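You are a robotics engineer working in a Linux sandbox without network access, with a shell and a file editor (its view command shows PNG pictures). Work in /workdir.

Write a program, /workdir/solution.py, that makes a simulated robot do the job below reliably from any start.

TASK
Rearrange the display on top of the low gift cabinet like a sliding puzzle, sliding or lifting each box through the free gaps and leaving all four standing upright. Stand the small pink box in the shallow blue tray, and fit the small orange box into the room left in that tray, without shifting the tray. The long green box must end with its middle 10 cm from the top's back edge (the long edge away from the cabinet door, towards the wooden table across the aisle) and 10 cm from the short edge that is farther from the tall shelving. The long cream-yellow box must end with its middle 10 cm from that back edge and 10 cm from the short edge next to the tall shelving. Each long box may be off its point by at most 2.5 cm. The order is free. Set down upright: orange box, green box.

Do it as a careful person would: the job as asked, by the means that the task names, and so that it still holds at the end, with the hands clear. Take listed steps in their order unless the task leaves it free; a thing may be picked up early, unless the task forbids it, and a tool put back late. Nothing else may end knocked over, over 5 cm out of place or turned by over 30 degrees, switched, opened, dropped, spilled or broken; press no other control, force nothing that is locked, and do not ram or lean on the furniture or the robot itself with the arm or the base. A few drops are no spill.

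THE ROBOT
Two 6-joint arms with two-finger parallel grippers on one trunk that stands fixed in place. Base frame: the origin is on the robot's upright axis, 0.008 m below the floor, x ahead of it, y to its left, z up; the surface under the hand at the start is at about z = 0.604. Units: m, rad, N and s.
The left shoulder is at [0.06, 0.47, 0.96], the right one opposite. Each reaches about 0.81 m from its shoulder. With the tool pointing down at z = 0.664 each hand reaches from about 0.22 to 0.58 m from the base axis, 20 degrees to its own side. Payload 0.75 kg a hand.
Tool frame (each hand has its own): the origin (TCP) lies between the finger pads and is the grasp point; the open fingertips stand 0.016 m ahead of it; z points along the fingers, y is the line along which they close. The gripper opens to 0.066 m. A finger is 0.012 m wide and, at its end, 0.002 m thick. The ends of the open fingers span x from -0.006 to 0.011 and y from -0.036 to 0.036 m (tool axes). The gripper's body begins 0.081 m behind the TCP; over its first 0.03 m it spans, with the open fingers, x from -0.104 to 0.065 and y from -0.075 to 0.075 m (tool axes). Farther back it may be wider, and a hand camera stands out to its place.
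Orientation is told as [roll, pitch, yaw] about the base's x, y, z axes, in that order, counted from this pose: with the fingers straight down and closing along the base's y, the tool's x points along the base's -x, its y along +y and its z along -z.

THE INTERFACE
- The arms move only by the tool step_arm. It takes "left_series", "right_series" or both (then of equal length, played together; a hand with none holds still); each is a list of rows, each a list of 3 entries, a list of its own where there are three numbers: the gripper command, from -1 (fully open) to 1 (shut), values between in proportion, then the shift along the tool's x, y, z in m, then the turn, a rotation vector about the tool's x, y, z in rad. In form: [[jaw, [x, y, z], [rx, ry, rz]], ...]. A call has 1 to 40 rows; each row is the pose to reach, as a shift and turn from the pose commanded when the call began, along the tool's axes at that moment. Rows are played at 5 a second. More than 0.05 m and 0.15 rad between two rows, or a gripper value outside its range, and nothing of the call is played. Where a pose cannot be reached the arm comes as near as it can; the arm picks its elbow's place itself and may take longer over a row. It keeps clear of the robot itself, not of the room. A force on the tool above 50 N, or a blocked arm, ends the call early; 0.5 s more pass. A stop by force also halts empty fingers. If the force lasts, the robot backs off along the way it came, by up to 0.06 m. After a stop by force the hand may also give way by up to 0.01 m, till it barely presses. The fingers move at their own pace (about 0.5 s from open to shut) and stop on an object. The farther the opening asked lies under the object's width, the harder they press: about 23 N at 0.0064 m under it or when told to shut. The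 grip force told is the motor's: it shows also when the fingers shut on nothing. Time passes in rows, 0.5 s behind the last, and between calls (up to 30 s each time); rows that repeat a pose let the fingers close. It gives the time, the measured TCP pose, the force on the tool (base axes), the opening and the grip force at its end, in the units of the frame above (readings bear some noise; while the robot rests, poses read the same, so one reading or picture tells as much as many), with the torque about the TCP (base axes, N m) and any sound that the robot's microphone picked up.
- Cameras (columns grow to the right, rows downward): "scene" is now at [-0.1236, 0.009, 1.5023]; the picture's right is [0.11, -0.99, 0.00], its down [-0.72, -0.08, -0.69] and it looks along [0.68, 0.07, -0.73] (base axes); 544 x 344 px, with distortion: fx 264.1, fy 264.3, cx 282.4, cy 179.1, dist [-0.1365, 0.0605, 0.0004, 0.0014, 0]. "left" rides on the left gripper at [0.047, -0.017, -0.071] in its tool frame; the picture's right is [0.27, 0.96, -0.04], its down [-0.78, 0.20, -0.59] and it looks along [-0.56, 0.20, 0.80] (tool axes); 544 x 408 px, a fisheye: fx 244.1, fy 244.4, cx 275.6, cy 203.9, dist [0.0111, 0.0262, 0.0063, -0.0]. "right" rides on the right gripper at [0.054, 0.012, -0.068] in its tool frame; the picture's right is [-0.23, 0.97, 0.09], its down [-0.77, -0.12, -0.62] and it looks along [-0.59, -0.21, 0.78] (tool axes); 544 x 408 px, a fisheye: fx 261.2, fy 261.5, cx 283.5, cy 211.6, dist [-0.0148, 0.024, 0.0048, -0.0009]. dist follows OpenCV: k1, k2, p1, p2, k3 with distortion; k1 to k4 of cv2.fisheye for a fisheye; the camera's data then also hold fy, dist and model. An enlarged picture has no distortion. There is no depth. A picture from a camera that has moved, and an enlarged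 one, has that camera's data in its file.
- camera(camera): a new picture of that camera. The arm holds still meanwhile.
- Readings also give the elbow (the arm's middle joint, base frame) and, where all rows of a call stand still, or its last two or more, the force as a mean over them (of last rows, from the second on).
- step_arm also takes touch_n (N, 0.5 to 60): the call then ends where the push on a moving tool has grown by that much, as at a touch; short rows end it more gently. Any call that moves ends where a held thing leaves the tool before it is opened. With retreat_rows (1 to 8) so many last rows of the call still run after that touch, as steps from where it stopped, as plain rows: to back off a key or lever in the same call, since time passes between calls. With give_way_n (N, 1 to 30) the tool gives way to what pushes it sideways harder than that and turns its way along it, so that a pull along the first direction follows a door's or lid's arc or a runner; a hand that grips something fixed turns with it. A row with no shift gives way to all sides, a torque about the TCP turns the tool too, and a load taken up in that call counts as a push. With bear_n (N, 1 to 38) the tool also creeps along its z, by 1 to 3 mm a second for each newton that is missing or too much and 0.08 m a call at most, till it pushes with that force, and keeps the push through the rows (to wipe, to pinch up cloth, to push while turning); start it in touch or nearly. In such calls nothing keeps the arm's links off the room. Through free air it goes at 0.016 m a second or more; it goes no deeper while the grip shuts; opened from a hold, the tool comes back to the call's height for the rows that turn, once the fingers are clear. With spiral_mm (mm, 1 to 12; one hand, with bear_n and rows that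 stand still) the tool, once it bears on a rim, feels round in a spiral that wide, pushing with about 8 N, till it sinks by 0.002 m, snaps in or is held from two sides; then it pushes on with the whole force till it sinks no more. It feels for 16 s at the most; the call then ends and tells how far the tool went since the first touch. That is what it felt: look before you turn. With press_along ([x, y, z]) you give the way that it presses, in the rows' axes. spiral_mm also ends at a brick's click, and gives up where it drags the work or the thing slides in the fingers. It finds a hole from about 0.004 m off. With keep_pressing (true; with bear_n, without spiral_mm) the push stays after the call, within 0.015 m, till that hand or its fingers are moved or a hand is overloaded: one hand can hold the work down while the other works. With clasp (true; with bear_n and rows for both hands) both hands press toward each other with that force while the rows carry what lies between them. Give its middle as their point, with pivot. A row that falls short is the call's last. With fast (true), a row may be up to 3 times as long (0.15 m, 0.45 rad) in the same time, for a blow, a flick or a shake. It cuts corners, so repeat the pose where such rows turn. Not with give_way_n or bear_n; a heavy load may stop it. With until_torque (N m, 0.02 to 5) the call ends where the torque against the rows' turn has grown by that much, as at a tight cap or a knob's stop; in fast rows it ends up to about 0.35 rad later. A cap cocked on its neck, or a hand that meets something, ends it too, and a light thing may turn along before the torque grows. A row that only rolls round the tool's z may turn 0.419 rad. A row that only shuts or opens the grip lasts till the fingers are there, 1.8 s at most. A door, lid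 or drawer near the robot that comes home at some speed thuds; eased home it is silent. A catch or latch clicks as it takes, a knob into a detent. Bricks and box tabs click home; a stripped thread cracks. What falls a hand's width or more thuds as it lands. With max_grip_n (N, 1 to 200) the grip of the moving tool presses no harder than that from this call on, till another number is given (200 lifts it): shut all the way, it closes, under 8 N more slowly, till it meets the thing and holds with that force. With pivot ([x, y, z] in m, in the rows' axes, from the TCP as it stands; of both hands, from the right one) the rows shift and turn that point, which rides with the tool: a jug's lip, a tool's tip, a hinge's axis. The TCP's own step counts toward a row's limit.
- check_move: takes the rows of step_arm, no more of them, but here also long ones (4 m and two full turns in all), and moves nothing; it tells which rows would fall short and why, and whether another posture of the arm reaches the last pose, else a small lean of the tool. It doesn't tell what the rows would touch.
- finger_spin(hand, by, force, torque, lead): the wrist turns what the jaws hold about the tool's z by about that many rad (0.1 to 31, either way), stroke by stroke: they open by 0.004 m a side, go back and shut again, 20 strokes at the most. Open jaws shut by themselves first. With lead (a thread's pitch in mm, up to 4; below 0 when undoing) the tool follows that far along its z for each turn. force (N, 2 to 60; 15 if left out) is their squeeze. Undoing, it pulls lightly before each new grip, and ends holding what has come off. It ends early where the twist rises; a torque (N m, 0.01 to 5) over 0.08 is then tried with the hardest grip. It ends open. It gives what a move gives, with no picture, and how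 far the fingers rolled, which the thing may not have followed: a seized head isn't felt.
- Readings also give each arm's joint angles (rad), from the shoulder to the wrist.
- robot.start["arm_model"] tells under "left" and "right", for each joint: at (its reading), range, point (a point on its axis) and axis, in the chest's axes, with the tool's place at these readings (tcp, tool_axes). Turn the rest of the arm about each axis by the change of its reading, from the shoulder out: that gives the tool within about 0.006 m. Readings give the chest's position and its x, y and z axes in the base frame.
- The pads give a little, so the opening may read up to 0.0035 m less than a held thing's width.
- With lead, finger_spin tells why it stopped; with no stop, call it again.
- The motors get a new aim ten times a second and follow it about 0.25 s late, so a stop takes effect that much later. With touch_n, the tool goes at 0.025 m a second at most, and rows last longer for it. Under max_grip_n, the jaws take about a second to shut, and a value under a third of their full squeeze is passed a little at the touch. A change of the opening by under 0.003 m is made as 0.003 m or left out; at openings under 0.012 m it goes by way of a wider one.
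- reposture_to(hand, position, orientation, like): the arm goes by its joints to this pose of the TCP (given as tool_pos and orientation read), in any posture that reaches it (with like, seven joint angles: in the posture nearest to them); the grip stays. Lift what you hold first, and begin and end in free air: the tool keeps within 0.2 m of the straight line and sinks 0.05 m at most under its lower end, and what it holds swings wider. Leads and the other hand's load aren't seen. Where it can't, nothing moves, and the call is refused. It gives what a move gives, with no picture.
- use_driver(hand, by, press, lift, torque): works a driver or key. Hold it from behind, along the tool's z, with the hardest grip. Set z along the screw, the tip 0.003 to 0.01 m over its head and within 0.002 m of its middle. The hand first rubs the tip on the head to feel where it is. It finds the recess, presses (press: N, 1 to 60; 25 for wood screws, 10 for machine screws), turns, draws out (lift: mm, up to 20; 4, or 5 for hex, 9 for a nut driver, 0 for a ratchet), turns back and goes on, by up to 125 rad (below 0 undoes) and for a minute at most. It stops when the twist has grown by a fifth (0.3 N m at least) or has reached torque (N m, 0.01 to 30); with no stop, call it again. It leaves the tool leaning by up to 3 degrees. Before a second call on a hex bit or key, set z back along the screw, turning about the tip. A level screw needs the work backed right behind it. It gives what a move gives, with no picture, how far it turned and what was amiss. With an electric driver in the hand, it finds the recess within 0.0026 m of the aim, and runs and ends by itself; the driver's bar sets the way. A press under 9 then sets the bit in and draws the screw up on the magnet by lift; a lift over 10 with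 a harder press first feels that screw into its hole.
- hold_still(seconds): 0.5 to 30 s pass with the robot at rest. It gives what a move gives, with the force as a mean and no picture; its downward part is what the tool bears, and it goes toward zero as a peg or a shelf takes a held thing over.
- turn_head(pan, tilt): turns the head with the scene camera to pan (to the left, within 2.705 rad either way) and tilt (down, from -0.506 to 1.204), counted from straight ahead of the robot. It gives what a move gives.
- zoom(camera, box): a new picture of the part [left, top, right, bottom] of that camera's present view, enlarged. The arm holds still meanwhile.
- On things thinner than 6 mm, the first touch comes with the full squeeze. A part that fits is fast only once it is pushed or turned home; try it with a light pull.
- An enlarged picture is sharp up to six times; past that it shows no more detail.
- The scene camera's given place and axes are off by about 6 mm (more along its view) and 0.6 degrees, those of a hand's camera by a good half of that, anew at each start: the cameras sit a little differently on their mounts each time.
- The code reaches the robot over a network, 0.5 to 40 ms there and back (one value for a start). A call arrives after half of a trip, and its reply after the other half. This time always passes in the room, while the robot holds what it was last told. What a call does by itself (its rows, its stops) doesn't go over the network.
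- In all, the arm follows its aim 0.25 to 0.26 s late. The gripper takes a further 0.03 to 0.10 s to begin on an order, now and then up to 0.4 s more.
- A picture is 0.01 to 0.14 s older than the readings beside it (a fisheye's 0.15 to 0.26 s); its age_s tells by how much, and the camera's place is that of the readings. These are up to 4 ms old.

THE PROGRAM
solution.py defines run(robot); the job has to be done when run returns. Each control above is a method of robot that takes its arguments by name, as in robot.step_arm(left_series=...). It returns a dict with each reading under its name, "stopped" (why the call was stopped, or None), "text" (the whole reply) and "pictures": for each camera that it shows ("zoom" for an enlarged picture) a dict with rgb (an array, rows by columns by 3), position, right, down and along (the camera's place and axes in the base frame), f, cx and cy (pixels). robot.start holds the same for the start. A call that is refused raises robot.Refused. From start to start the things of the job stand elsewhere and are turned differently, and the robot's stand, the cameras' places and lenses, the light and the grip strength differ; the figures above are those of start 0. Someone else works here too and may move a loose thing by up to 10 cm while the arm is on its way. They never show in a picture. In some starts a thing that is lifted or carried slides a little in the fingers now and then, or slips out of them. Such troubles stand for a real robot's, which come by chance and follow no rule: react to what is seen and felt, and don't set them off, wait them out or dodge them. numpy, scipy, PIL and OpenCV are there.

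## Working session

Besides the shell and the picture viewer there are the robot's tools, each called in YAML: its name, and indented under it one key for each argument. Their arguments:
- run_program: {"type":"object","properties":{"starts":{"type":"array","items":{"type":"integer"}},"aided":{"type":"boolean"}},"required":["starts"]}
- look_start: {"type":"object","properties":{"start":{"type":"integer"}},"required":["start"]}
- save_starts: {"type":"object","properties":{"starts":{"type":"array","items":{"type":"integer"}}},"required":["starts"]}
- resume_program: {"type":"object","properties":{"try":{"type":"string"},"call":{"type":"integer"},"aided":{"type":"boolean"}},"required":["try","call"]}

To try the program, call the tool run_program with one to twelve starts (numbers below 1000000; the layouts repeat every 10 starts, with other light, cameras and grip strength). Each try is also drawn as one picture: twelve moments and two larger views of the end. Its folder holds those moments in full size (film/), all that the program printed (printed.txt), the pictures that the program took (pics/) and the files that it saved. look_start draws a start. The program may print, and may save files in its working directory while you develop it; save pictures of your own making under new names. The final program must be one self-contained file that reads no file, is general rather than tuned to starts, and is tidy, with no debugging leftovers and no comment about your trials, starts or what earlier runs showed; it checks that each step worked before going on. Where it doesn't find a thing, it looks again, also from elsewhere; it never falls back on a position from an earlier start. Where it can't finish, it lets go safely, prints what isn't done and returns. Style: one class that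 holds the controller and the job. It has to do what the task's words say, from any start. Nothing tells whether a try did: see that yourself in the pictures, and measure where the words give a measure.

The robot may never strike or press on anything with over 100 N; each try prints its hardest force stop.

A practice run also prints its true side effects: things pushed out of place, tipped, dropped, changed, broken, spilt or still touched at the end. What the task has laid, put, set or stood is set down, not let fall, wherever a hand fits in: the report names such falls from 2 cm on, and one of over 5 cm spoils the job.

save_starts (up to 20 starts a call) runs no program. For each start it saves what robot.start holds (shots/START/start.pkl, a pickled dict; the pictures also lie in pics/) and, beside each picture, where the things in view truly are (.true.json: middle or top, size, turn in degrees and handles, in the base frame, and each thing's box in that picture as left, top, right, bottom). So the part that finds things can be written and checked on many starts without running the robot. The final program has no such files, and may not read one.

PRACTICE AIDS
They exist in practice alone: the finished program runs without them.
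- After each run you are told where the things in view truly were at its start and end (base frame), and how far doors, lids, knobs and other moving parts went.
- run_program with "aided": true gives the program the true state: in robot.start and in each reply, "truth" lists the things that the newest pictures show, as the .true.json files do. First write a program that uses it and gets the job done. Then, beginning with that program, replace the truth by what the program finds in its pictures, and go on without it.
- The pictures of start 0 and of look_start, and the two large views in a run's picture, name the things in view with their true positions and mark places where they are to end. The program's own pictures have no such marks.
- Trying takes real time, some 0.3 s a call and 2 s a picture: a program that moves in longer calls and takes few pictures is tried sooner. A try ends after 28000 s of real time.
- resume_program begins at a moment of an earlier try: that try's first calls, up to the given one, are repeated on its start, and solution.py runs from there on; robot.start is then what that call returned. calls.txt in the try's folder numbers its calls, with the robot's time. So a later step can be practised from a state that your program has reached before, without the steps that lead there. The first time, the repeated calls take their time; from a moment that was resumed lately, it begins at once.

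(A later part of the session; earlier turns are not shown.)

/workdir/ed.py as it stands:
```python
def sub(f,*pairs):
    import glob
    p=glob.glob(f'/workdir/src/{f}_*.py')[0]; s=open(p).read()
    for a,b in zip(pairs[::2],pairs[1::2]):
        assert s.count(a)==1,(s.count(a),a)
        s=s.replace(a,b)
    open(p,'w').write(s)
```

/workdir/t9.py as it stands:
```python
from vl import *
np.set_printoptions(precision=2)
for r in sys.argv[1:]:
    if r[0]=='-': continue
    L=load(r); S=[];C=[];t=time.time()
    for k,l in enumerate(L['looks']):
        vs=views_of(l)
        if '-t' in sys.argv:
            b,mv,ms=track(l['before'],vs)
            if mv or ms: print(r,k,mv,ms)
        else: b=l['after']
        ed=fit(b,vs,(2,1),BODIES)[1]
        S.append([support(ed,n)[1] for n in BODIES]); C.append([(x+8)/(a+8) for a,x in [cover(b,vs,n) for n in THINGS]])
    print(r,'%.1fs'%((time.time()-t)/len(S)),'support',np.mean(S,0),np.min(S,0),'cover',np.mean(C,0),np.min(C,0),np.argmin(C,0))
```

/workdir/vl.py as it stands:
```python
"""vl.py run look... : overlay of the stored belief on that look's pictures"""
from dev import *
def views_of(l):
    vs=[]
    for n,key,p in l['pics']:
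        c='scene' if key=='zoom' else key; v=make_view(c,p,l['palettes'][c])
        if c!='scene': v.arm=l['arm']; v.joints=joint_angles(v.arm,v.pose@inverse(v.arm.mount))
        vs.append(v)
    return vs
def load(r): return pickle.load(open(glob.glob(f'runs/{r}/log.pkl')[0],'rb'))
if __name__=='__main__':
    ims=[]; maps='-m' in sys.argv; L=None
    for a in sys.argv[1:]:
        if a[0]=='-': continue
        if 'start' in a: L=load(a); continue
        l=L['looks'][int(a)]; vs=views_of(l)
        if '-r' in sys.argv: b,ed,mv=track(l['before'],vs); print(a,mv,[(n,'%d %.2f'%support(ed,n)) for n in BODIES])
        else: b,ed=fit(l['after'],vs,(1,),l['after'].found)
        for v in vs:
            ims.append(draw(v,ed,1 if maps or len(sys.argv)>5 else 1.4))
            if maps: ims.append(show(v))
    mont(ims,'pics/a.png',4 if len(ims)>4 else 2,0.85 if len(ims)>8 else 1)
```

```bash
cd /workdir && for s in 14 15; do echo == $s; grep -v "drive #\|jaws #" runs/013_start$s/printed.txt | sed -e 's/slack \[[^]]*\]//' -e 's/cpu[0-9.]* //' | grep -n "MOVED\|ERR\|STEP" | cut -c1-170 | awk 'NR<=34'; done
```

```text
== 14
4:STEP pink  left free lean 0 grasp [ 0.   0.  95.8] goal [489.2 405.6 642.4] 167 vias 0 cost 1.09
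6:STEP pink  left free lean 0 grasp [ 0.  0. 96.] goal [488.3 406.7 642.6] 167 vias 0 cost 0.69
10:STEP pink  left held lean -1 grasp [ 1.2  0.1 95.7] goal [489.1 407.  642.4] 167 vias 0 cost 0.68
12:STEP pink  left held lean -1 grasp [ 0.8  0.  95.5] goal [489.8 405.9 642. ] 167 vias 0 cost 0.33
15:STEP orange  left free lean 10 grasp [ 0.   0.  96.2] goal [510.9 495.2 642.1] -13 vias 2 cost 0.92
17:STEP orange  left free lean 10 grasp [ 0.   0.  96.2] goal [510.1 494.8 641.7] -13 vias 2 cost 0.60
21:STEP orange  left held lean 11 grasp [ 0.9 -0.5 98.5] goal [510.5 495.  641.6] -13 vias 2 cost 0.45
22:  look12 #67 t86 cab 94/85 tra 82/39 pin 82/80 ora 90/132 gre 69/113 cre 76/73  hand 88/302  HELD [ 0.8 -0.3] depth 15.9 lean 10.1 side 0.4 twist 0.0 gap -6.2 MOVED ['
23:STEP orange  left held lean 10 grasp [ 0.8 -0.3 98.6] goal [510.2 493.9 641.7] -13 vias 0 cost 0.30
24:  look13 #70 t90 cab 90/70 tra 78/41 pin 85/83 ora 84/129 gre 69/107 cre 71/71  hand 83/286  HELD [ 0.6 -0.2] depth 16.1 lean 10.0 side 0.4 twist -0.0 gap -6.2 MOVED [
26:  look14 #74 t95 cab 97/84 tra 84/39 pin 84/78 ora 84/131 gre 68/112 cre 80/75  hand 88/299  HELD [ 0.5 -0.1] depth 16.0 lean 10.0 side 0.3 twist -0.1 gap -6.2 MOVED [
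27:STEP orange  left held lean 10 grasp [ 0.5 -0.1 98.6] goal [510.2 493.4 641.6] -13 vias 0 cost 0.30
28:  look15 #77 t99 cab 88/75 tra 78/42 pin 85/82 ora 85/131 gre 69/107 cre 73/73  hand 84/289  HELD [ 0.6 -0. ] depth 16.0 lean 10.0 side 0.3 twist -0.1 gap -6.2 MOVED [
30:  look16 #81 t104 cab 98/84 tra 84/39 pin 84/77 ora 90/131 gre 69/112 cre 76/75  hand 89/297  HELD [0.8 0. ] depth 15.6 lean 10.0 side 0.3 twist -0.1 gap -6.2 MOVED ['
31:STEP orange  left held lean 10 grasp [ 0.8  0.  99. ] goal [510.1 493.3 641.4] -13 vias 0 cost 0.31
32:  look17 #84 t108 cab 88/71 tra 73/42 pin 81/83 ora 83/132 gre 70/105 cre 75/70  hand 83/287  HELD [ 0.7 -0.5] depth 16.0 lean 9.9 side 0.2 twist -0.1 gap -6.2 MOVED [
34:  look18 #88 t112 cab 97/83 tra 89/38 pin 83/79 ora 90/133 gre 71/111 cre 79/74  hand 91/299  HELD [0.8 0. ] depth 15.7 lean 9.8 side 0.2 twist -0.1 gap -6.2 MOVED ['g
35:STEP orange  left held lean 10 grasp [ 0.8  0.  98.9] goal [510.  493.2 641.2] -13 vias 0 cost 0.31
36:  look19 #91 t117 cab 86/75 tra 78/41 pin 83/83 ora 89/129 gre 69/104 cre 75/70  hand 85/287  HELD [0.9 0. ] depth 16.0 lean 9.9 side 0.2 twist -0.1 gap -6.2 MOVED ['g
38:  look20 #95 t121 cab 97/87 tra 85/40 pin 83/78 ora 90/132 gre 70/111 cre 79/78  hand 91/303  HELD [0.9 0.3] depth 16.2 lean 9.9 side 0.2 twist -0.1 gap -6.2 MOVED ['g
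39:STEP orange  left held lean 10 grasp [ 0.9  0.3 98.5] goal [510.1 493.  641.1] -13 vias 0 cost 0.32
40:  look21 #98 t124 cab 86/73 tra 75/41 pin 85/83 ora 93/132 gre 67/105 cre 81/71  hand 88/290  HELD [ 0.9 -0. ] depth 15.8 lean 9.9 side 0.2 twist -0.1 gap -6.2 MOVED [
42:  look22 #102 t129 cab 98/84 tra 82/39 pin 83/78 ora 92/132 gre 69/110 cre 79/74  hand 90/300  HELD [ 0.9 -0.2] depth 15.7 lean 9.9 side 0.2 twist -0.1 gap -6.2 MOVED 
43:STEP orange  left held lean 10 grasp [ 0.9 -0.2 98.9] goal [510. 493. 641.] -13 vias 0 cost 0.32
44:  look23 #106 t134 cab 84/72 tra 76/42 pin 81/83 ora 92/132 gre 69/104 cre 76/71  hand 86/289  HELD [ 0.5 -0. ] depth 16.0 lean 9.7 side 0.2 twist -0.1 gap -6.2 MOVED 
46:  look24 #110 t138 cab 95/84 tra 89/39 pin 83/80 ora 89/133 gre 69/109 cre 81/75  hand 91/301  HELD [1.  0.2] depth 15.8 lean 9.8 side 0.2 twist -0.1 gap -6.2 MOVED ['
47:STEP orange  left held lean 10 grasp [ 1.   0.2 98.8] goal [510.  492.8 640.9] -13 vias 0 cost 0.33
48:  look25 #113 t142 cab 87/70 tra 76/42 pin 83/86 ora 90/131 gre 68/102 cre 81/71  hand 87/286  HELD [ 0.5 -0.1] depth 15.9 lean 9.8 side 0.1 twist -0.1 gap -6.2 MOVED 
50:  look26 #117 t146 cab 93/83 tra 84/39 pin 84/79 ora 90/132 gre 69/109 cre 78/74  hand 90/298  HELD [ 0.7 -0. ] depth 15.9 lean 9.8 side 0.1 twist -0.1 gap -6.2 MOVED 
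51:STEP orange  left held lean 10 grasp [ 0.7 -0.  98.7] goal [509.9 492.8 640.9] -13 vias 0 cost 0.33
52:  look27 #120 t150 cab 82/74 tra 75/41 pin 84/82 ora 88/132 gre 70/104 cre 74/71  hand 86/288  HELD [ 0.6 -0.2] depth 15.8 lean 9.8 side 0.1 twist -0.1 gap -6.2 MOVED 
54:  look28 #124 t154 cab 96/85 tra 84/39 pin 84/79 ora 93/134 gre 70/110 cre 84/75  hand 94/300  HELD [ 1.  -0.2] depth 16.0 lean 9.8 side 0.1 twist -0.1 gap -6.2 MOVED 
55:STEP orange  left held lean 10 grasp [ 1.  -0.2 98.6] goal [509.8 492.6 640.9] -13 vias 0 cost 0.34
56:  look29 #127 t158 cab 84/73 tra 75/41 pin 84/82 ora 91/131 gre 68/102 cre 81/71  hand 88/284  HELD [ 0.7 -0.1] depth 15.8 lean 9.7 side 0.1 twist -0.1 gap -6.2 MOVED 
== 15
4:STEP orange  left free lean 20 grasp [20.   0.  96.4] goal [536.7 100.  590.7] 105 vias 2 cost 4.14
6:STEP orange  left free lean 20 grasp [20.   0.  96.7] goal [546.1 101.4 593.3] 105 vias 2 cost 3.99
10:STEP orange  left held lean 20 grasp [19.5 -0.4 96.1] goal [544.7 101.  594.9] 105 vias 2 cost 1.50
11:  look5 #38 t52 cab 99/142 tra 95/74 pin 95/42 ora 98/147 gre 95/63 cre 48/107  hand 90/248  HELD [19.3 -0.2] depth 8.4 lean 19.4 side -0.1 twist -0.0 gap -6.7 MOVED [
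12:STEP orange  left held lean 19 grasp [19.3 -0.2 96. ] goal [541.6 102.2 595. ] 105 vias 0 cost 0.98
13:  look6 #41 t56 cab 98/138 tra 98/78 pin 100/45 ora 96/144 gre 95/64 cre 49/102  hand 91/249  HELD [19.3 -0.3] depth 8.3 lean 19.5 side -0.0 twist -0.0 gap -6.7 MOVED 
15:  look7 #45 t61 cab 99/140 tra 98/73 pin 100/43 ora 97/146 gre 95/64 cre 54/105  hand 91/246  HELD [19.4 -0.2] depth 8.3 lean 19.4 side 0.0 twist -0.0 gap -6.7 MOVED [
16:STEP orange  left held lean 19 grasp [19.4 -0.2 96.2] goal [541.2 102.6 595. ] 105 vias 0 cost 0.96
17:  look8 #49 t66 cab 99/141 tra 94/78 pin 100/45 ora 95/144 gre 96/64 cre 49/104  hand 90/250  HELD [19.7 -0.1] depth 8.8 lean 19.6 side 0.1 twist -0.0 gap -6.7 MOVED [
19:  look9 #53 t70 cab 99/144 tra 97/72 pin 100/42 ora 97/146 gre 95/64 cre 47/109  hand 90/251  HELD [19.3 -0.2] depth 8.5 lean 19.6 side 0.1 twist -0.1 gap -6.7 MOVED [
20:STEP orange  left held lean 20 grasp [19.3 -0.2 95.9] goal [540.9 102.7 595.1] 105 vias 0 cost 0.94
21:  look10 #56 t75 cab 99/137 tra 98/79 pin 100/46 ora 97/144 gre 95/64 cre 51/103  hand 91/246  HELD [19.5 -0.3] depth 8.6 lean 19.6 side 0.1 twist -0.1 gap -6.7 MOVED 
23:  look11 #60 t80 cab 98/139 tra 100/72 pin 100/44 ora 97/145 gre 95/65 cre 50/107  hand 90/243  HELD [19.  -0.5] depth 8.3 lean 19.6 side 0.2 twist -0.1 gap -6.7 MOVED
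24:STEP orange  left held lean 20 grasp [19.  -0.5 96.1] goal [540.9 102.8 595.2] 105 vias 0 cost 0.94
25:  look12 #63 t84 cab 99/138 tra 96/79 pin 100/47 ora 93/143 gre 95/65 cre 49/103  hand 91/246  HELD [19.5 -0.1] depth 2.8 lean 22.2 side 0.2 twist -0.0 gap -6.7   ERR 
26:  look13 #70 t93 cab 100/174 tra 98/76 pin 100/40 ora 93/102 gre 85/97 cre 60/125  hand 87/276  MOVED ['cream'] MISSING [] 
27:STEP pink  left free lean -10 grasp [ 0.   0.  96.8] goal [471.9  82.8 595.8] 106 vias 2 cost 1.86
28:  look14 #73 t102 cab 100/131 tra 92/52 pin 93/95 ora 58/62 gre 81/107 cre 58/121  hand 79/303  MOVED ['cream', 'cream'] MISSING [] 
29:STEP pink  left free lean -10 grasp [ 0.   0.  96.8] goal [472.3  82.6 595.4] 105 vias 2 cost 1.55
30:  look15 #77 t109 cab 98/115 tra 85/21 pin 93/108 ora 85/55 gre 78/109 cre 54/124  hand 77/285  MOVED ['cream'] MISSING [] 
32:  look16 #81 t114 cab 99/131 tra 96/53 pin 96/90 ora 59/61 gre 81/106 cre 60/118  hand 80/288  MOVED ['cream'] MISSING [] 
33:STEP pink  left free lean -10 grasp [ 0.   0.  96.9] goal [472.7  82.6 595.5] 105 vias 2 cost 1.57
34:  look17 #86 t121 cab 98/116 tra 78/23 pin 95/107 ora 78/57 gre 75/109 cre 57/126  hand 76/290  MOVED ['cream'] MISSING [] 
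36:  look18 #90 t126 cab 100/131 tra 92/52 pin 95/91 ora 58/56 gre 78/109 cre 57/121  hand 79/295  MOVED ['cream', 'cream'] MISSING [] 
37:STEP pink  left free lean -10 grasp [ 0.   0.  96.9] goal [472.9  82.6 595.5] 105 vias 2 cost 1.57
38:  look19 #94 t133 cab 99/117 tra 78/23 pin 94/109 ora 83/56 gre 73/114 cre 55/125  hand 76/299  MOVED ['cream', 'cream'] MISSING [] 
40:  look20 #98 t138 cab 100/131 tra 92/52 pin 92/93 ora 62/58 gre 81/105 cre 60/120  hand 80/292  MOVED ['cream'] MISSING [] 
41:STEP pink  left free lean -10 grasp [ 0.  0. 97.] goal [472.8  82.6 595.4] 105 vias 2 cost 1.55
45:STEP pink  left held lean -11 grasp [-0.2 -0.  98.4] goal [468.3  81.1 595.2] 105 vias 2 cost 0.83
47:STEP pink  left held lean -11 grasp [  0.    0.  101.9] goal [467.8  81.6 595.5] 105 vias 0 cost 0.67
48:  look25 #116 t166 cab 97/123 tra 86/61 pin 80/125 ora 64/64 gre 98/73 cre 52/71  hand 83/232  HELD [-0.   0.3] depth 3.0 lean -10.7 side -0.2 twist 0.1 gap -6.0 MOVED
51:STEP pink  left held lean -11 grasp [ -0.2   0.  101.8] goal [467.5  81.6 595.5] 105 vias 0 cost 0.68
53:  look28 #131 t187 cab 100/138 tra 63/66 pin 85/96 ora 63/86 gre 97/74 cre 55/109  hand 77/254  MOVED ['cream'] MISSING [] 
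54:STEP green  left free lean 0 grasp [ 0.   0.  96.3] goal [461.3 259.4 591.6] 94 vias 0 cost 0.58
```

```bash
cd /workdir && for s in 16; do echo == $s; grep -v "drive #\|jaws #" runs/013_start$s/printed.txt | sed -e 's/slack \[[^]]*\]//' -e 's/cpu[0-9.]* //' | grep "MOVED\|ERR\|STEP\|Trouble" | cut -c1-170 | awk 'NR<=60'; done; for s in 10 11 13 17 18 19; do echo == $s; sed -e 's/slack \[[^]]*\]//' -e 's/cpu[0-9.]* //' runs/013_start$s/printed.txt | grep "MOVED\|ERR\|Trouble" | cut -c1-170 | head -8; done
```

```text
== 16
STEP pink  right free lean 0 grasp [ 0.   0.  98.3] goal [ 388.  -367.4  657.1] 148 vias 2 cost 0.88
STEP pink  right free lean 0 grasp [ 0.   0.  99.2] goal [ 397.4 -371.   656.7] 148 vias 2 cost 0.47
  look3 #32 t34 cab 96/96 tra 98/60 pin 94/165 ora 87/88 gre 69/142 cre 74/77  hand 84/297  MOVED ['green'] MISSING [] 
Trouble: something isn't where it was
STEP pink  right free lean 0 grasp [  0.    0.  100.1] goal [ 398.6 -371.5  655.7] 148 vias 2 cost 0.60
  look6 #43 t48 cab 98/96 tra 98/61 pin 95/165 ora 86/87 gre 68/142 cre 74/75  hand 84/297  MOVED ['green'] MISSING [] 
Trouble: something isn't where it was
STEP pink  right free lean 0 grasp [  0.    0.  100.3] goal [ 398.7 -371.6  655.4] 148 vias 2 cost 0.59
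  look9 #54 t61 cab 98/95 tra 98/61 pin 95/165 ora 87/88 gre 66/142 cre 75/76  hand 84/296  MOVED ['green'] MISSING [] 
Trouble: something isn't where it was
STEP pink  right free lean 0 grasp [  0.    0.  100.4] goal [ 398.8 -371.7  655.2] 148 vias 2 cost 0.59
  look12 #65 t74 cab 98/95 tra 98/58 pin 96/164 ora 88/90 gre 67/143 cre 75/77  hand 85/296  MOVED ['green'] MISSING [] 
Trouble: something isn't where it was
STEP pink  right free lean 0 grasp [  0.    0.  100.5] goal [ 398.7 -371.7  655.1] 148 vias 2 cost 0.58
  look15 #77 t90 cab 98/96 tra 100/58 pin 98/164 ora 86/90 gre 72/142 cre 72/77  hand 87/296  MOVED ['green'] MISSING [] 
Trouble: something isn't where it was
STEP pink  right free lean 0 grasp [  0.    0.  100.6] goal [ 398.7 -371.8  655.1] 148 vias 2 cost 0.59
  look18 #88 t103 cab 98/95 tra 100/60 pin 96/164 ora 86/91 gre 66/142 cre 75/74  hand 85/296  MOVED ['green'] MISSING [] 
Trouble: something isn't where it was
STEP pink  right free lean 0 grasp [  0.    0.  100.6] goal [ 398.6 -371.8  655. ] 148 vias 2 cost 0.59
  look21 #101 t119 cab 98/96 tra 100/60 pin 96/164 ora 79/92 gre 66/141 cre 73/78  hand 83/300  MOVED ['green'] MISSING [] 
Trouble: something isn't where it was
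STEP pink  right free lean 0 grasp [  0.    0.  100.7] goal [ 398.7 -371.7  655. ] 148 vias 2 cost 0.59
  look24 #112 t134 cab 98/96 tra 100/62 pin 96/165 ora 85/91 gre 67/140 cre 72/77  hand 85/300  MOVED ['green'] MISSING [] 
Trouble: something isn't where it was
STEP pink  right free lean 0 grasp [  0.    0.  100.7] goal [ 398.6 -371.7  654.9] 148 vias 2 cost 0.59
  look27 #123 t147 cab 98/96 tra 98/62 pin 96/164 ora 81/93 gre 66/142 cre 72/77  hand 83/303  MOVED ['green'] MISSING [] 
Trouble: something isn't where it was
STEP pink  right free lean 0 grasp [  0.    0.  100.7] goal [ 398.6 -371.8  654.9] 148 vias 2 cost 0.59
  look30 #134 t160 cab 98/96 tra 100/60 pin 96/164 ora 87/93 gre 68/142 cre 70/78  hand 84/302  MOVED ['green'] MISSING [] 
Trouble: something isn't where it was
STEP pink  right free lean 0 grasp [  0.    0.  100.8] goal [ 398.6 -371.8  654.9] 148 vias 2 cost 0.59
  look33 #145 t174 cab 98/96 tra 100/60 pin 96/163 ora 81/92 gre 71/143 cre 74/75  hand 85/297  MOVED ['green'] MISSING [] 
Trouble: something isn't where it was
STEP pink  right free lean 0 grasp [  0.    0.  100.8] goal [ 398.6 -371.8  654.9] 148 vias 2 cost 0.58
STEP pink  right held lean -0 grasp [-1.1  0.3 98.9] goal [ 398.8 -371.9  654.8] 148 vias 2 cost 0.43
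STEP pink  right held lean -0 grasp [-1.1  0.  98.9] goal [ 398.4 -371.4  654.9] 148 vias 0 cost 0.25
STEP green  right free lean 0 grasp [  0.   0. 111.] goal [ 280.9 -478.2  651. ] 52 vias 0 cost 0.63
STEP green  right free lean 0 grasp [  0.   0. 111.] goal [ 284.5 -480.   651.1] 52 vias 0 cost 0.33
STEP green  right held lean 0 grasp [ -1.1   0.6 111.4] goal [ 285.1 -480.2  651.1] 52 vias 0 cost 0.24
STEP green  right held lean -1 grasp [ -1.    0.5 122.1] goal [ 285.2 -480.1  651. ] 52 vias 0 cost 0.01
STEP cream  right free lean 20 grasp [  0.    0.  110.7] goal [ 556.8 -135.7  651. ] 52 vias 0 cost 0.79
STEP cream  right free lean 20 grasp [  0.    0.  110.7] goal [ 557.  -135.6  650. ] 52 vias 0 cost 0.48
Trouble: step_arm stopped: stopped in row 4 (right hand): the force on the tool passed its limit at 50 N (the readings are from after the stop); the commanded pose is now
Trouble: row 1 steps farther than a row can; nothing moved
== 10
== 11
== 13
  look5 #39 t62 cab 100/106 tra 97/46 pin 98/99 ora 97/49 gre 89/155 cre 37/67  hand 92/185  HELD [-2.5 -0.4] depth 16.6 lean 14.0 side 0.1 twist -0.1 gap -4.1   ERR gree
  look6 #43 t70 cab 98/106 tra 100/41 pin 96/89 ora 97/49 gre 88/156 cre 38/67  hand 90/169  HELD [-3.2 -0.4] depth 15.8 lean 10.8 side 0.0 twist -0.1 gap -4.1   ERR gree
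  look21 #102 t185 cab 96/92 tra 86/43 pin 85/88 ora 89/139 gre 93/77 cre 40/91  hand 89/273  HELD [0.7 0.2] depth 19.8 lean 19.6 side -0.2 twist 0.0 gap -6.2 MOVED ['cre
Trouble: something isn't where it was
== 17
== 18
  look19 #96 t187 cab 97/96 tra 95/98 pin 85/142 ora 48/62 gre 97/120 cre 64/73  hand 82/294  HELD [3.1 0.2] depth 14.9 lean -9.5 side 0.1 twist -0.3 gap -7.6 MOVED ['ora
  look20 #99 t196 cab 98/68 tra 97/46 pin 89/138 ora 62/89 gre 96/101 cre 58/73  hand 80/257  HELD [3.  0.4] depth 14.8 lean -9.3 side 0.1 twist -0.3 gap -7.6 MOVED ['ora
  look21 #102 t201 cab 97/94 tra 92/97 pin 85/141 ora 38/62 gre 99/118 cre 68/73  hand 84/284  HELD [3.  0.2] depth 15.1 lean -9.5 side 0.1 twist -0.3 gap -7.6 MOVED ['or
  look22 #105 t210 cab 95/70 tra 94/71 pin 88/144 ora 85/63 gre 96/108 cre 61/73  hand 90/280  HELD [ 2.7 -0. ] depth 14.7 lean -9.3 side 0.1 twist -0.3 gap -7.6 MOVED ['
  look23 #108 t215 cab 96/95 tra 93/96 pin 85/142 ora 50/61 gre 97/119 cre 67/73  hand 82/291  HELD [2.9 0.1] depth 14.8 lean -9.4 side 0.1 twist -0.4 gap -7.6 MOVED ['or
  look24 #111 t223 cab 98/69 tra 97/46 pin 87/138 ora 73/84 gre 96/105 cre 61/73  hand 83/256  HELD [2.9 0.1] depth 14.9 lean -9.4 side 0.1 twist -0.3 gap -7.6 MOVED ['or
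  look25 #114 t228 cab 94/97 tra 92/96 pin 88/144 ora 40/61 gre 98/118 cre 65/73  hand 80/292  HELD [ 2.8 -0.1] depth 15.1 lean -9.5 side 0.1 twist -0.3 gap -7.6 MOVED ['
  look26 #117 t237 cab 95/68 tra 95/46 pin 87/137 ora 59/89 gre 98/99 cre 61/73  hand 78/256  HELD [ 2.8 -0.2] depth 14.9 lean -9.4 side 0.1 twist -0.3 gap -7.6 MOVED ['o
== 19
```

```bash
cd /workdir && export OMP_NUM_THREADS=1 && python3 vl.py 013_start14 12 013_start16 3 013_start15 5 013_start18 19 -m
```

```text
(no output)
```

View /workdir/pics/a.png

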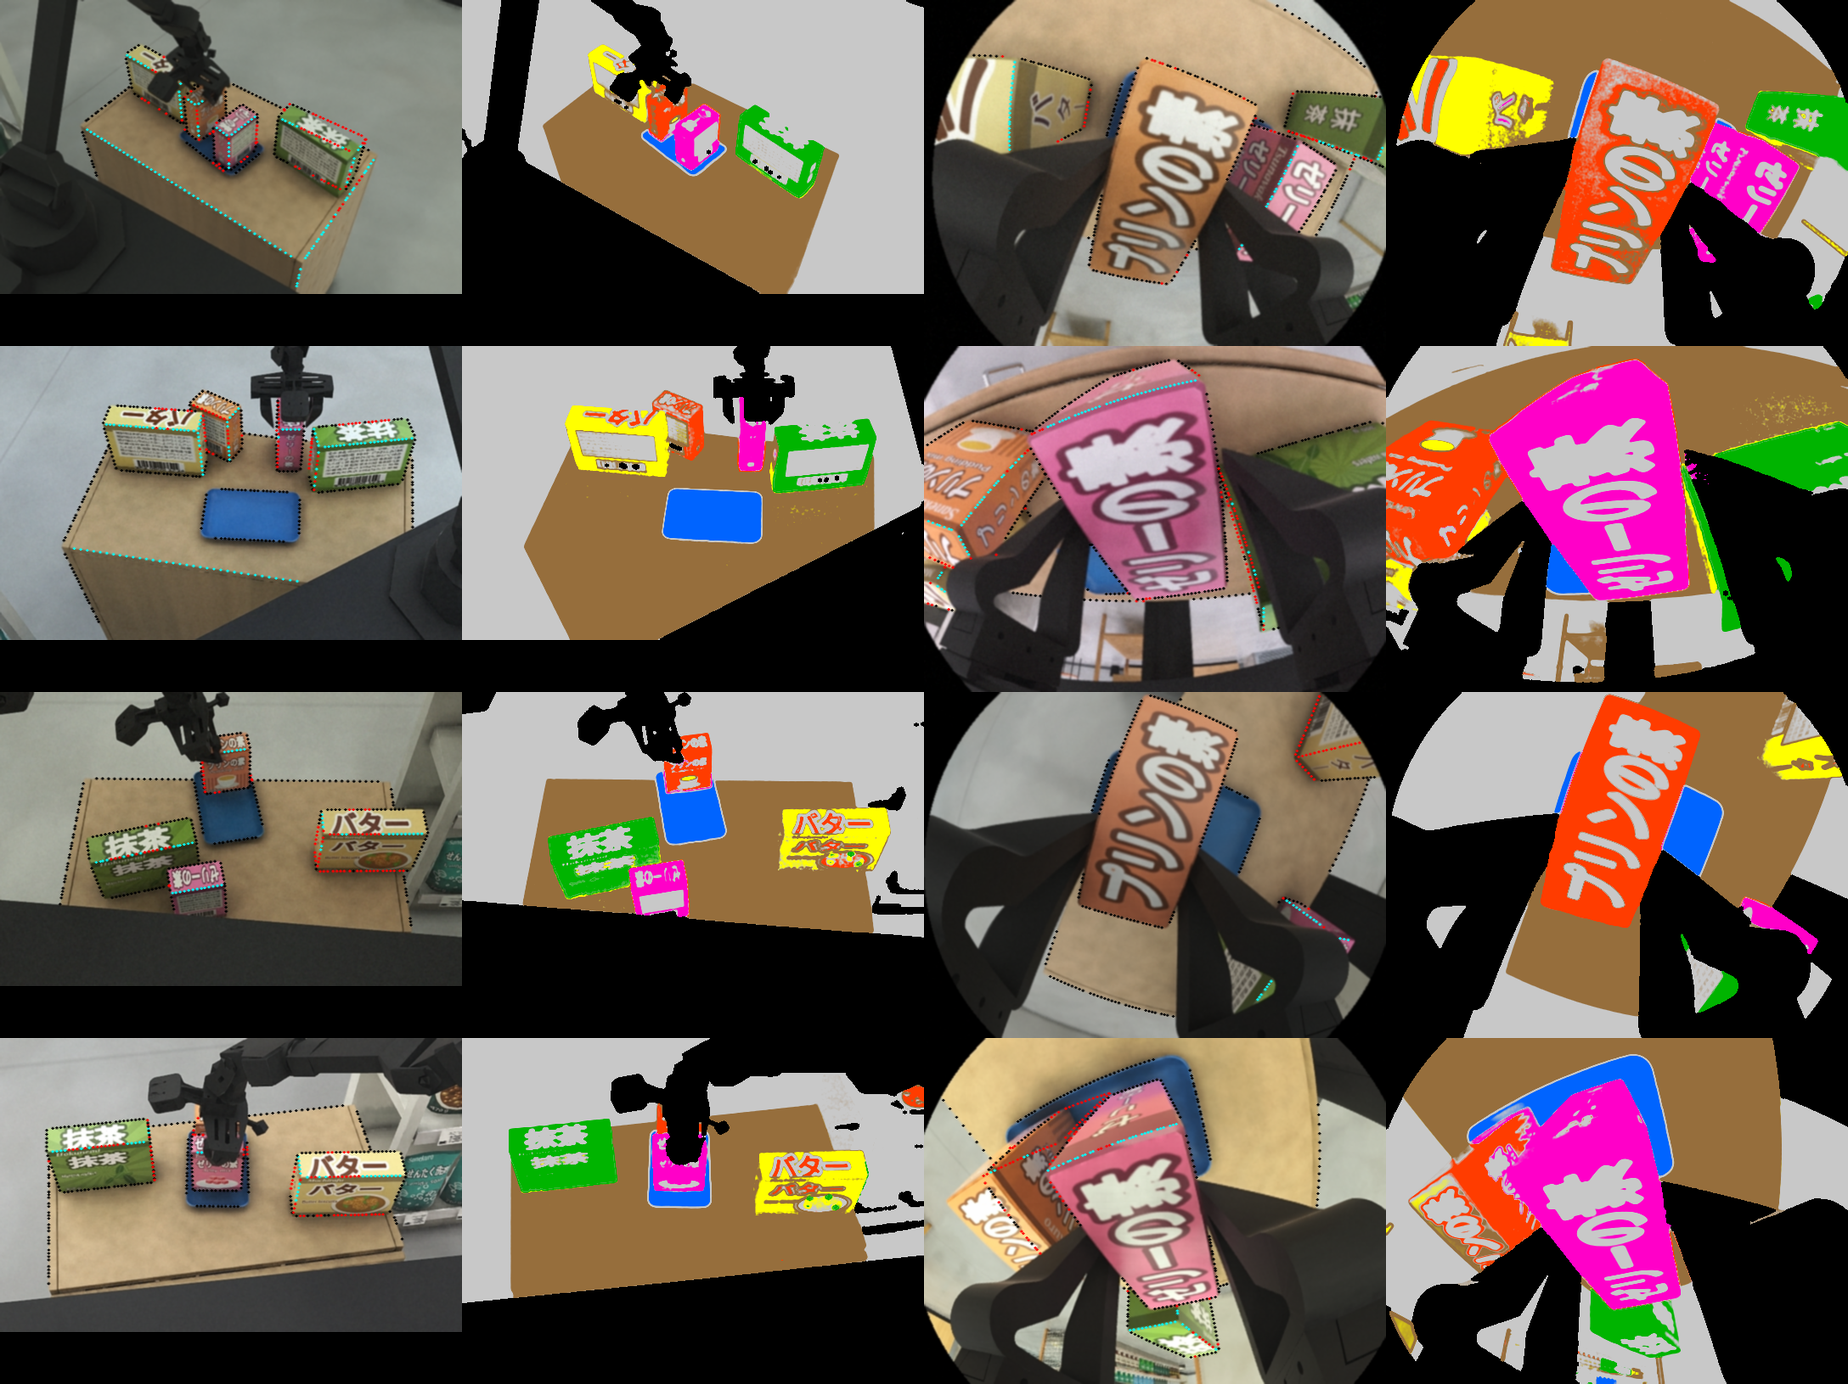

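```bash
cd /workdir && export OMP_NUM_THREADS=1 && tail -24 runs/013_start16/printed.txt | cut -c1-330; cat > t13.py <<'E'
from vl import *
import re
rows=[]
for r in sorted(glob.glob('runs/%s_start*'%sys.argv[1])):
    L=load(r[5:]); F={int(m[1]):eval(m[2]) for m in re.finditer(r'drive #(\d+) .* F (\[.*\])',open(glob.glob(r+'/printed.txt')[0]).read()+''.join(open(f).read() for f in glob.glob(r+'/dev.txt')))}
    for d in L['drives']: rows.append((d['q'][2],np.linalg.norm(F[d['n']]),d['q'][4]))
a=np.array(rows)
for lo in np.arange(.2,2.6,.1):
    s=a[(a[:,0]>=lo)&(a[:,0]<lo+.1)]
    if len(s): print('%.1f n%d F mean %.0f max %.0f'%(lo,len(s),s[:,1].mean(),s[:,1].max()))
E
python3 t13.py 013
```

```text
      jaws #199 64.4 -> 64.8, 0.1 N
      drive #200 r 10  err [ 0.4  0.3 -0.3] dq [-3.9 -0.  -1.2  3.1  4.3 -4.1] F [4.1, -0.7, -8.8]
  look47 #202 t253 cpu2.2 cab 99/144 tra 87/57 pin 97/88 ora 72/76 gre 64/139 cre 65/114  hand 71/299 slack [-0.   0.1 -0.2  1.   0.5 -0.1]  
STEP cream  right free lean 20 grasp [  0.    0.  110.7] goal [ 556.8 -135.7  651. ] 52 vias 0 cost 0.79
      drive #204 r 48  err [-0.4 -2.2 -0.7] dq [  1.4   4.8 -10.4   5.6   3.9   5.2] F [-30.5, -10.1, -2.5]
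  look48 #206 t267 cpu1.4 cab 99/178 tra 93/80 pin 95/96 ora 57/66 gre 81/76 cre 80/180  hand 85/352 slack [ 0.3  0.1  0.3  2.2 -3.5 -0.5]  
STEP cream  right free lean 20 grasp [  0.    0.  110.7] goal [ 557.  -135.6  650. ] 52 vias 0 cost 0.48
      jaws #207 67.8 -> 64.8, 0.1 N
      drive #208 r 6  err [-1.9  0.2 -3.2] dq [-2.  -3.6 -1.9  3.7 -3.2 -3.1] F [7.0, 1.7, 4.9]
      drive #209 r 1  err [1.2 0.5 2.7] dq [-0.1 -0.1  8.9  0.4 -5.3 -1.5] F [1.1, 0.6, -9.2]
      drive #210 r 1  err [-0.7 -0.2 -1.1] dq [ 0.1  1.9 -7.6 -1.2  5.2  1.8] F [4.2, 1.5, -4.3]
  look49 #212 t274 cpu1.1 cab 100/160 tra 90/64 pin 98/98 ora 62/61 gre 76/59 cre 77/166  hand 83/295 slack [-0.1  0.2  0.2  1.9 -0.6 -1.1]  
      drive #213 r 5  err [-1.9 -0.3 -0.9] dq [ -0.7  -1.6   2.2   3.3 -11.   -1.1] F [-10.5, -4.4, 4.7]
      drive #214 r 1  err [-1.5  0.  -0.7] dq [-0.4 -0.8  0.3 -0.  -6.8  0.6] F [4.5, 1.5, -5.6]
  look50 #216 t278 cpu0.6 cab 100/126 tra 97/46 pin 97/71 ora 83/49 gre 76/55 cre 78/152  hand 86/195 slack [ 0.1  0.1 -0.1  1.9  0.5 -1.5]  
      jaws #217 0.0 -> 52.5, 7.3 N
   TEXT 218 stops so far: 1, the hardest at 50 N
   TEXT 218 stopped in row 4 (right hand): the force on the tool passed its limit at 50 N (the readings are from after the stop); the commanded pose is now the measured one
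Trouble: step_arm stopped: stopped in row 4 (right hand): the force on the tool passed its limit at 50 N (the readings are from after the stop); the commanded pose is now the measured one
Trouble: row 1 steps farther than a row can; nothing moved
The hand may not be clear: row 1 steps farther than a row can; nothing moved
Not done: the orange box doesn't stand in its place.
Not done: the cream box doesn't stand in its place.
END real 612 cpu 87 tips [(1, array([ 0.1, -0.2, -4.2]), array([-0., -0., -0.])), (30, array([-2.9, -0. , -0.1]), array([-2.9, -0.6,  0.6]))]
0.5 n1 F mean 32 max 32
0.6 n7 F mean 10 max 16
0.7 n18 F mean 22 max 31
0.8 n44 F mean 20 max 29
0.9 n111 F mean 19 max 32
1.0 n22 F mean 17 max 26
1.1 n11 F mean 17 max 24
1.2 n36 F mean 11 max 23
1.3 n54 F mean 13 max 24
1.4 n17 F mean 16 max 24
1.5 n26 F mean 13 max 26
1.6 n71 F mean 13 max 22
1.7 n35 F mean 11 max 20
1.8 n15 F mean 11 max 19
1.9 n8 F mean 13 max 19
2.0 n8 F mean 10 max 18
2.2 n1 F mean 10 max 10
2.3 n8 F mean 11 max 17
```

```bash
cd /workdir && export OMP_NUM_THREADS=1 && cp -r src old/src_v2 && python3 - <<'E'
from ed import sub
sub('a','''COLOURS = {"tray": (198, 270, 0.3), "pink": (275, 362, 0.2), "orange": (10, 52, 0.24),
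           "green": (96, 150, 0.2), "cream": (62, 94, 0.15)}''','''COLOURS = {"tray": (143, 215, 0.3), "pink": (220, 307, 0.2), "orange": (-45, 5, 0.24),
           "green": (41, 95, 0.2), "cream": (8, 40, 0.15)}''',
'# Hue range in degrees and least saturation,',"# Hue range in degrees from the wood's hue, and least saturation,")
sub('b','''    hue = np.degrees(np.arctan2(tint[..., 1], tint[..., 0]))
    hue = np.where(hue < 5, hue + 360, hue)
''','''    hue = (np.degrees(np.arctan2(tint[..., 1], tint[..., 0]) - np.arctan2(wood[1], wood[0])) + 50) % 360 - 50
''')
E
(python3 t9.py 013_start1{0,1,2,3,4} > /tmp/a1 & python3 t9.py 013_start1{5,6,7,8,9} > /tmp/a2; wait; cat /tmp/a1 /tmp/a2)
mkdir -p /tmp/o && cp -r old/src_v2 /tmp/o/src && cp *.py /tmp/o && ln -sfn /workdir/runs /tmp/o/runs && cd /tmp/o && (python3 t9.py 013_start1{0,1,2,3,4} > /tmp/a1 & python3 t9.py 013_start1{5,6,7,8,9} > /tmp/a2; wait; echo old; cat /tmp/a1 /tmp/a2)
```

```text
013_start10 0.2s support [0.98 0.86 0.81 0.87 0.83 0.78] [0.87 0.4  0.67 0.66 0.68 0.6 ] cover [0.75 0.76 0.61 0.68 0.55] [0.46 0.66 0.51 0.51 0.39] [27 20 24  6  6]
013_start11 0.2s support [0.95 0.9  0.87 0.9  0.82 0.78] [0.91 0.59 0.71 0.73 0.66 0.65] cover [0.71 0.78 0.72 0.65 0.49] [0.4  0.67 0.59 0.4  0.34] [28  7 10 23 20]
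013_start12 0.2s support [0.96 0.98 0.78 0.55 0.87 0.75] [0.91 0.73 0.7  0.3  0.71 0.61] cover [0.81 0.66 0.56 0.71 0.36] [0.75 0.58 0.12 0.57 0.23] [ 2 26 19  2  5]
013_start13 0.2s support [0.97 0.85 0.96 0.91 0.95 0.48] [0.93 0.45 0.81 0.69 0.87 0.4 ] cover [0.73 0.8  0.6  0.74 0.25] [0.31 0.69 0.52 0.64 0.17] [30  6  0  1 11]
013_start14 0.2s support [0.93 0.85 0.85 0.9  0.73 0.76] [0.82 0.73 0.8  0.54 0.66 0.61] cover [0.6  0.7  0.54 0.59 0.54] [0.46 0.5  0.33 0.36 0.44] [21  0  5  7  3]
013_start15 0.2s support [0.99 0.83 0.86 0.83 0.89 0.54] [0.94 0.52 0.61 0.59 0.74 0.38] cover [0.69 0.66 0.63 0.63 0.34] [0.4  0.6  0.45 0.52 0.11] [31  0 27 10  4]
013_start16 0.2s support [0.99 0.98 0.96 0.85 0.77 0.76] [0.92 0.88 0.68 0.59 0.64 0.66] cover [0.84 0.77 0.57 0.58 0.49] [ 0.71  0.57 -0.    0.46  0.41] [42 50 48 45  1]
013_start17 0.2s support [0.98 0.95 0.85 0.88 0.94 0.85] [0.92 0.55 0.72 0.58 0.69 0.79] cover [0.78 0.77 0.53 0.71 0.58] [0.25 0.66 0.14 0.58 0.48] [30 15 23 21 11]
013_start18 0.2s support [0.97 0.92 0.89 0.72 0.9  0.58] [0.82 0.72 0.74 0.25 0.68 0.38] cover [0.7  0.73 0.58 0.65 0.39] [ 0.21  0.58 -0.04  0.5   0.2 ] [36  6 33  8  9]
013_start19 0.2s support [0.98 0.97 0.91 0.76 0.84 0.87] [0.9  0.75 0.74 0.5  0.6  0.75] cover [0.87 0.7  0.38 0.69 0.61] [0.38 0.44 0.18 0.45 0.52] [29  8 17 27 10]
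old
013_start10 0.2s support [0.98 0.86 0.79 0.85 0.8  0.74] [0.87 0.4  0.69 0.66 0.66 0.55] cover [0.75 0.76 0.58 0.67 0.52] [0.46 0.66 0.46 0.5  0.36] [27 20 24  6  6]
013_start11 0.2s support [0.95 0.9  0.87 0.91 0.84 0.79] [0.91 0.59 0.71 0.73 0.69 0.66] cover [0.71 0.78 0.72 0.65 0.51] [0.4  0.66 0.59 0.42 0.36] [28  7 10 23 20]
013_start12 0.2s support [0.96 0.98 0.78 0.43 0.89 0.77] [0.91 0.73 0.7  0.22 0.77 0.63] cover [0.81 0.66 0.37 0.71 0.39] [ 0.75  0.58 -0.02  0.59  0.27] [ 2 26 19  2  5]
013_start13 0.2s support [0.97 0.85 0.96 0.87 0.94 0.43] [0.93 0.45 0.83 0.59 0.88 0.36] cover [0.73 0.8  0.59 0.71 0.17] [0.32 0.69 0.52 0.63 0.09] [30  6  0  1 11]
013_start14 0.2s support [0.93 0.85 0.85 0.85 0.73 0.77] [0.82 0.73 0.8  0.54 0.67 0.62] cover [0.6  0.7  0.48 0.59 0.54] [0.47 0.5  0.31 0.36 0.43] [21  0  8  7  3]
013_start15 0.2s support [0.99 0.83 0.85 0.83 0.89 0.54] [0.94 0.56 0.61 0.57 0.71 0.38] cover [0.69 0.66 0.62 0.61 0.34] [0.4  0.6  0.44 0.51 0.11] [31  0 27  6  4]
013_start16 0.2s support [0.99 0.98 0.95 0.81 0.76 0.77] [0.92 0.88 0.66 0.54 0.65 0.65] cover [0.84 0.77 0.49 0.58 0.49] [ 0.71  0.57 -0.09  0.45  0.41] [42 50 48 45  1]
013_start17 0.2s support [0.98 0.95 0.88 0.84 0.91 0.85] [0.92 0.55 0.77 0.4  0.63 0.78] cover [0.78 0.78 0.49 0.66 0.57] [0.25 0.67 0.06 0.54 0.47] [30 15 23 21 11]
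013_start18 0.2s support [0.97 0.92 0.88 0.65 0.96 0.66] [0.82 0.71 0.72 0.26 0.84 0.56] cover [0.7  0.71 0.54 0.74 0.44] [0.2  0.57 0.03 0.67 0.27] [36  6 33 14  9]
013_start19 0.2s support [0.98 0.97 0.92 0.76 0.83 0.84] [0.9  0.76 0.74 0.5  0.6  0.76] cover [0.87 0.71 0.36 0.68 0.59] [0.39 0.47 0.17 0.45 0.49] [29  8 17 27 10]
```

```bash
cd /workdir && export OMP_NUM_THREADS=1 && python3 - <<'E'
from ed import sub
sub('a','''COLOURS = {"tray": (143, 215, 0.3), "pink": (220, 307, 0.2), "orange": (-45, 5, 0.24),
           "green": (41, 95, 0.2), "cream": (8, 40, 0.15)}''','''COLOURS = {"tray": (198, 270, 0.3), "pink": (275, 362, 0.2), "orange": (10, 61, 0.24),
           "green": (96, 150, 0.2), "cream": (63, 94, 0.15)}
WOOD_HUE = 55''',
"# Hue range in degrees from the wood's hue, and least saturation,",'# Hue range in degrees and least saturation,')
sub('b','''    hue = (np.degrees(np.arctan2(tint[..., 1], tint[..., 0]) - np.arctan2(wood[1], wood[0])) + 50) % 360 - 50
''','''    hue = np.interp(hue_of(tint), (5, hue_of(wood), 95, 365), (5, WOOD_HUE, 95, 365))
''','''def plain_colours(rgb):''','''def hue_of(chroma):
    return (np.degrees(np.arctan2(chroma[..., 1], chroma[..., 0])) - 5) % 360 + 5


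def plain_colours(rgb):''')
sub('b','''    tint = chroma - 0.15 * wood
    hue = np.interp(hue_of(tint),''','''    hue = np.interp(hue_of(chroma - 0.15 * wood),''')
E
(python3 t9.py 013_start1{0,1,2,3,4} > /tmp/a1 & python3 t9.py 013_start1{5,6,7,8,9} > /tmp/a2; wait; cat /tmp/a1 /tmp/a2); python3 vl.py 013_start12 16 013_start18 17 013_start13 21 013_start19 17 -m
```

```text
013_start10 0.2s support [0.98 0.86 0.79 0.86 0.8  0.77] [0.87 0.4  0.69 0.66 0.66 0.59] cover [0.75 0.76 0.6  0.67 0.54] [0.46 0.66 0.49 0.5  0.38] [27 20 23  6  6]
013_start11 0.2s support [0.95 0.9  0.87 0.91 0.84 0.79] [0.91 0.59 0.71 0.75 0.69 0.64] cover [0.71 0.78 0.72 0.65 0.49] [0.4  0.66 0.59 0.42 0.34] [28  7 10 23 20]
013_start12 0.2s support [0.96 0.98 0.78 0.54 0.89 0.74] [0.91 0.73 0.7  0.24 0.76 0.61] cover [0.81 0.66 0.57 0.71 0.36] [0.75 0.58 0.13 0.59 0.23] [ 2 26 19  2  5]
013_start13 0.2s support [0.97 0.85 0.96 0.88 0.94 0.47] [0.92 0.45 0.83 0.59 0.88 0.4 ] cover [0.73 0.8  0.6  0.71 0.24] [0.32 0.69 0.52 0.63 0.16] [30  6  0  1 11]
013_start14 0.2s support [0.93 0.85 0.85 0.9  0.73 0.76] [0.82 0.73 0.8  0.54 0.67 0.61] cover [0.6  0.7  0.54 0.59 0.54] [0.47 0.5  0.33 0.36 0.44] [21  0  5  7  3]
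013_start15 0.2s support [0.99 0.83 0.85 0.83 0.89 0.54] [0.94 0.56 0.61 0.57 0.71 0.39] cover [0.69 0.66 0.62 0.61 0.34] [0.4  0.6  0.44 0.51 0.11] [31  0 27  6  4]
013_start16 0.2s support [0.99 0.98 0.95 0.85 0.76 0.77] [0.92 0.88 0.66 0.59 0.64 0.65] cover [0.84 0.77 0.57 0.58 0.49] [ 0.71  0.57 -0.    0.45  0.41] [42 50 48 45  1]
013_start17 0.2s support [0.98 0.95 0.88 0.89 0.91 0.85] [0.92 0.55 0.77 0.58 0.63 0.79] cover [0.78 0.78 0.53 0.66 0.58] [0.25 0.67 0.14 0.54 0.48] [30 15 23 21 11]
013_start18 0.2s support [0.97 0.92 0.88 0.72 0.96 0.62] [0.82 0.71 0.75 0.25 0.83 0.49] cover [0.7  0.71 0.61 0.74 0.41] [0.2  0.57 0.03 0.67 0.22] [36  6 33 14  9]
013_start19 0.2s support [0.98 0.97 0.92 0.76 0.83 0.86] [0.9  0.76 0.74 0.5  0.6  0.78] cover [0.87 0.71 0.38 0.68 0.62] [0.39 0.47 0.18 0.45 0.52] [29  8 17 27 10]
```

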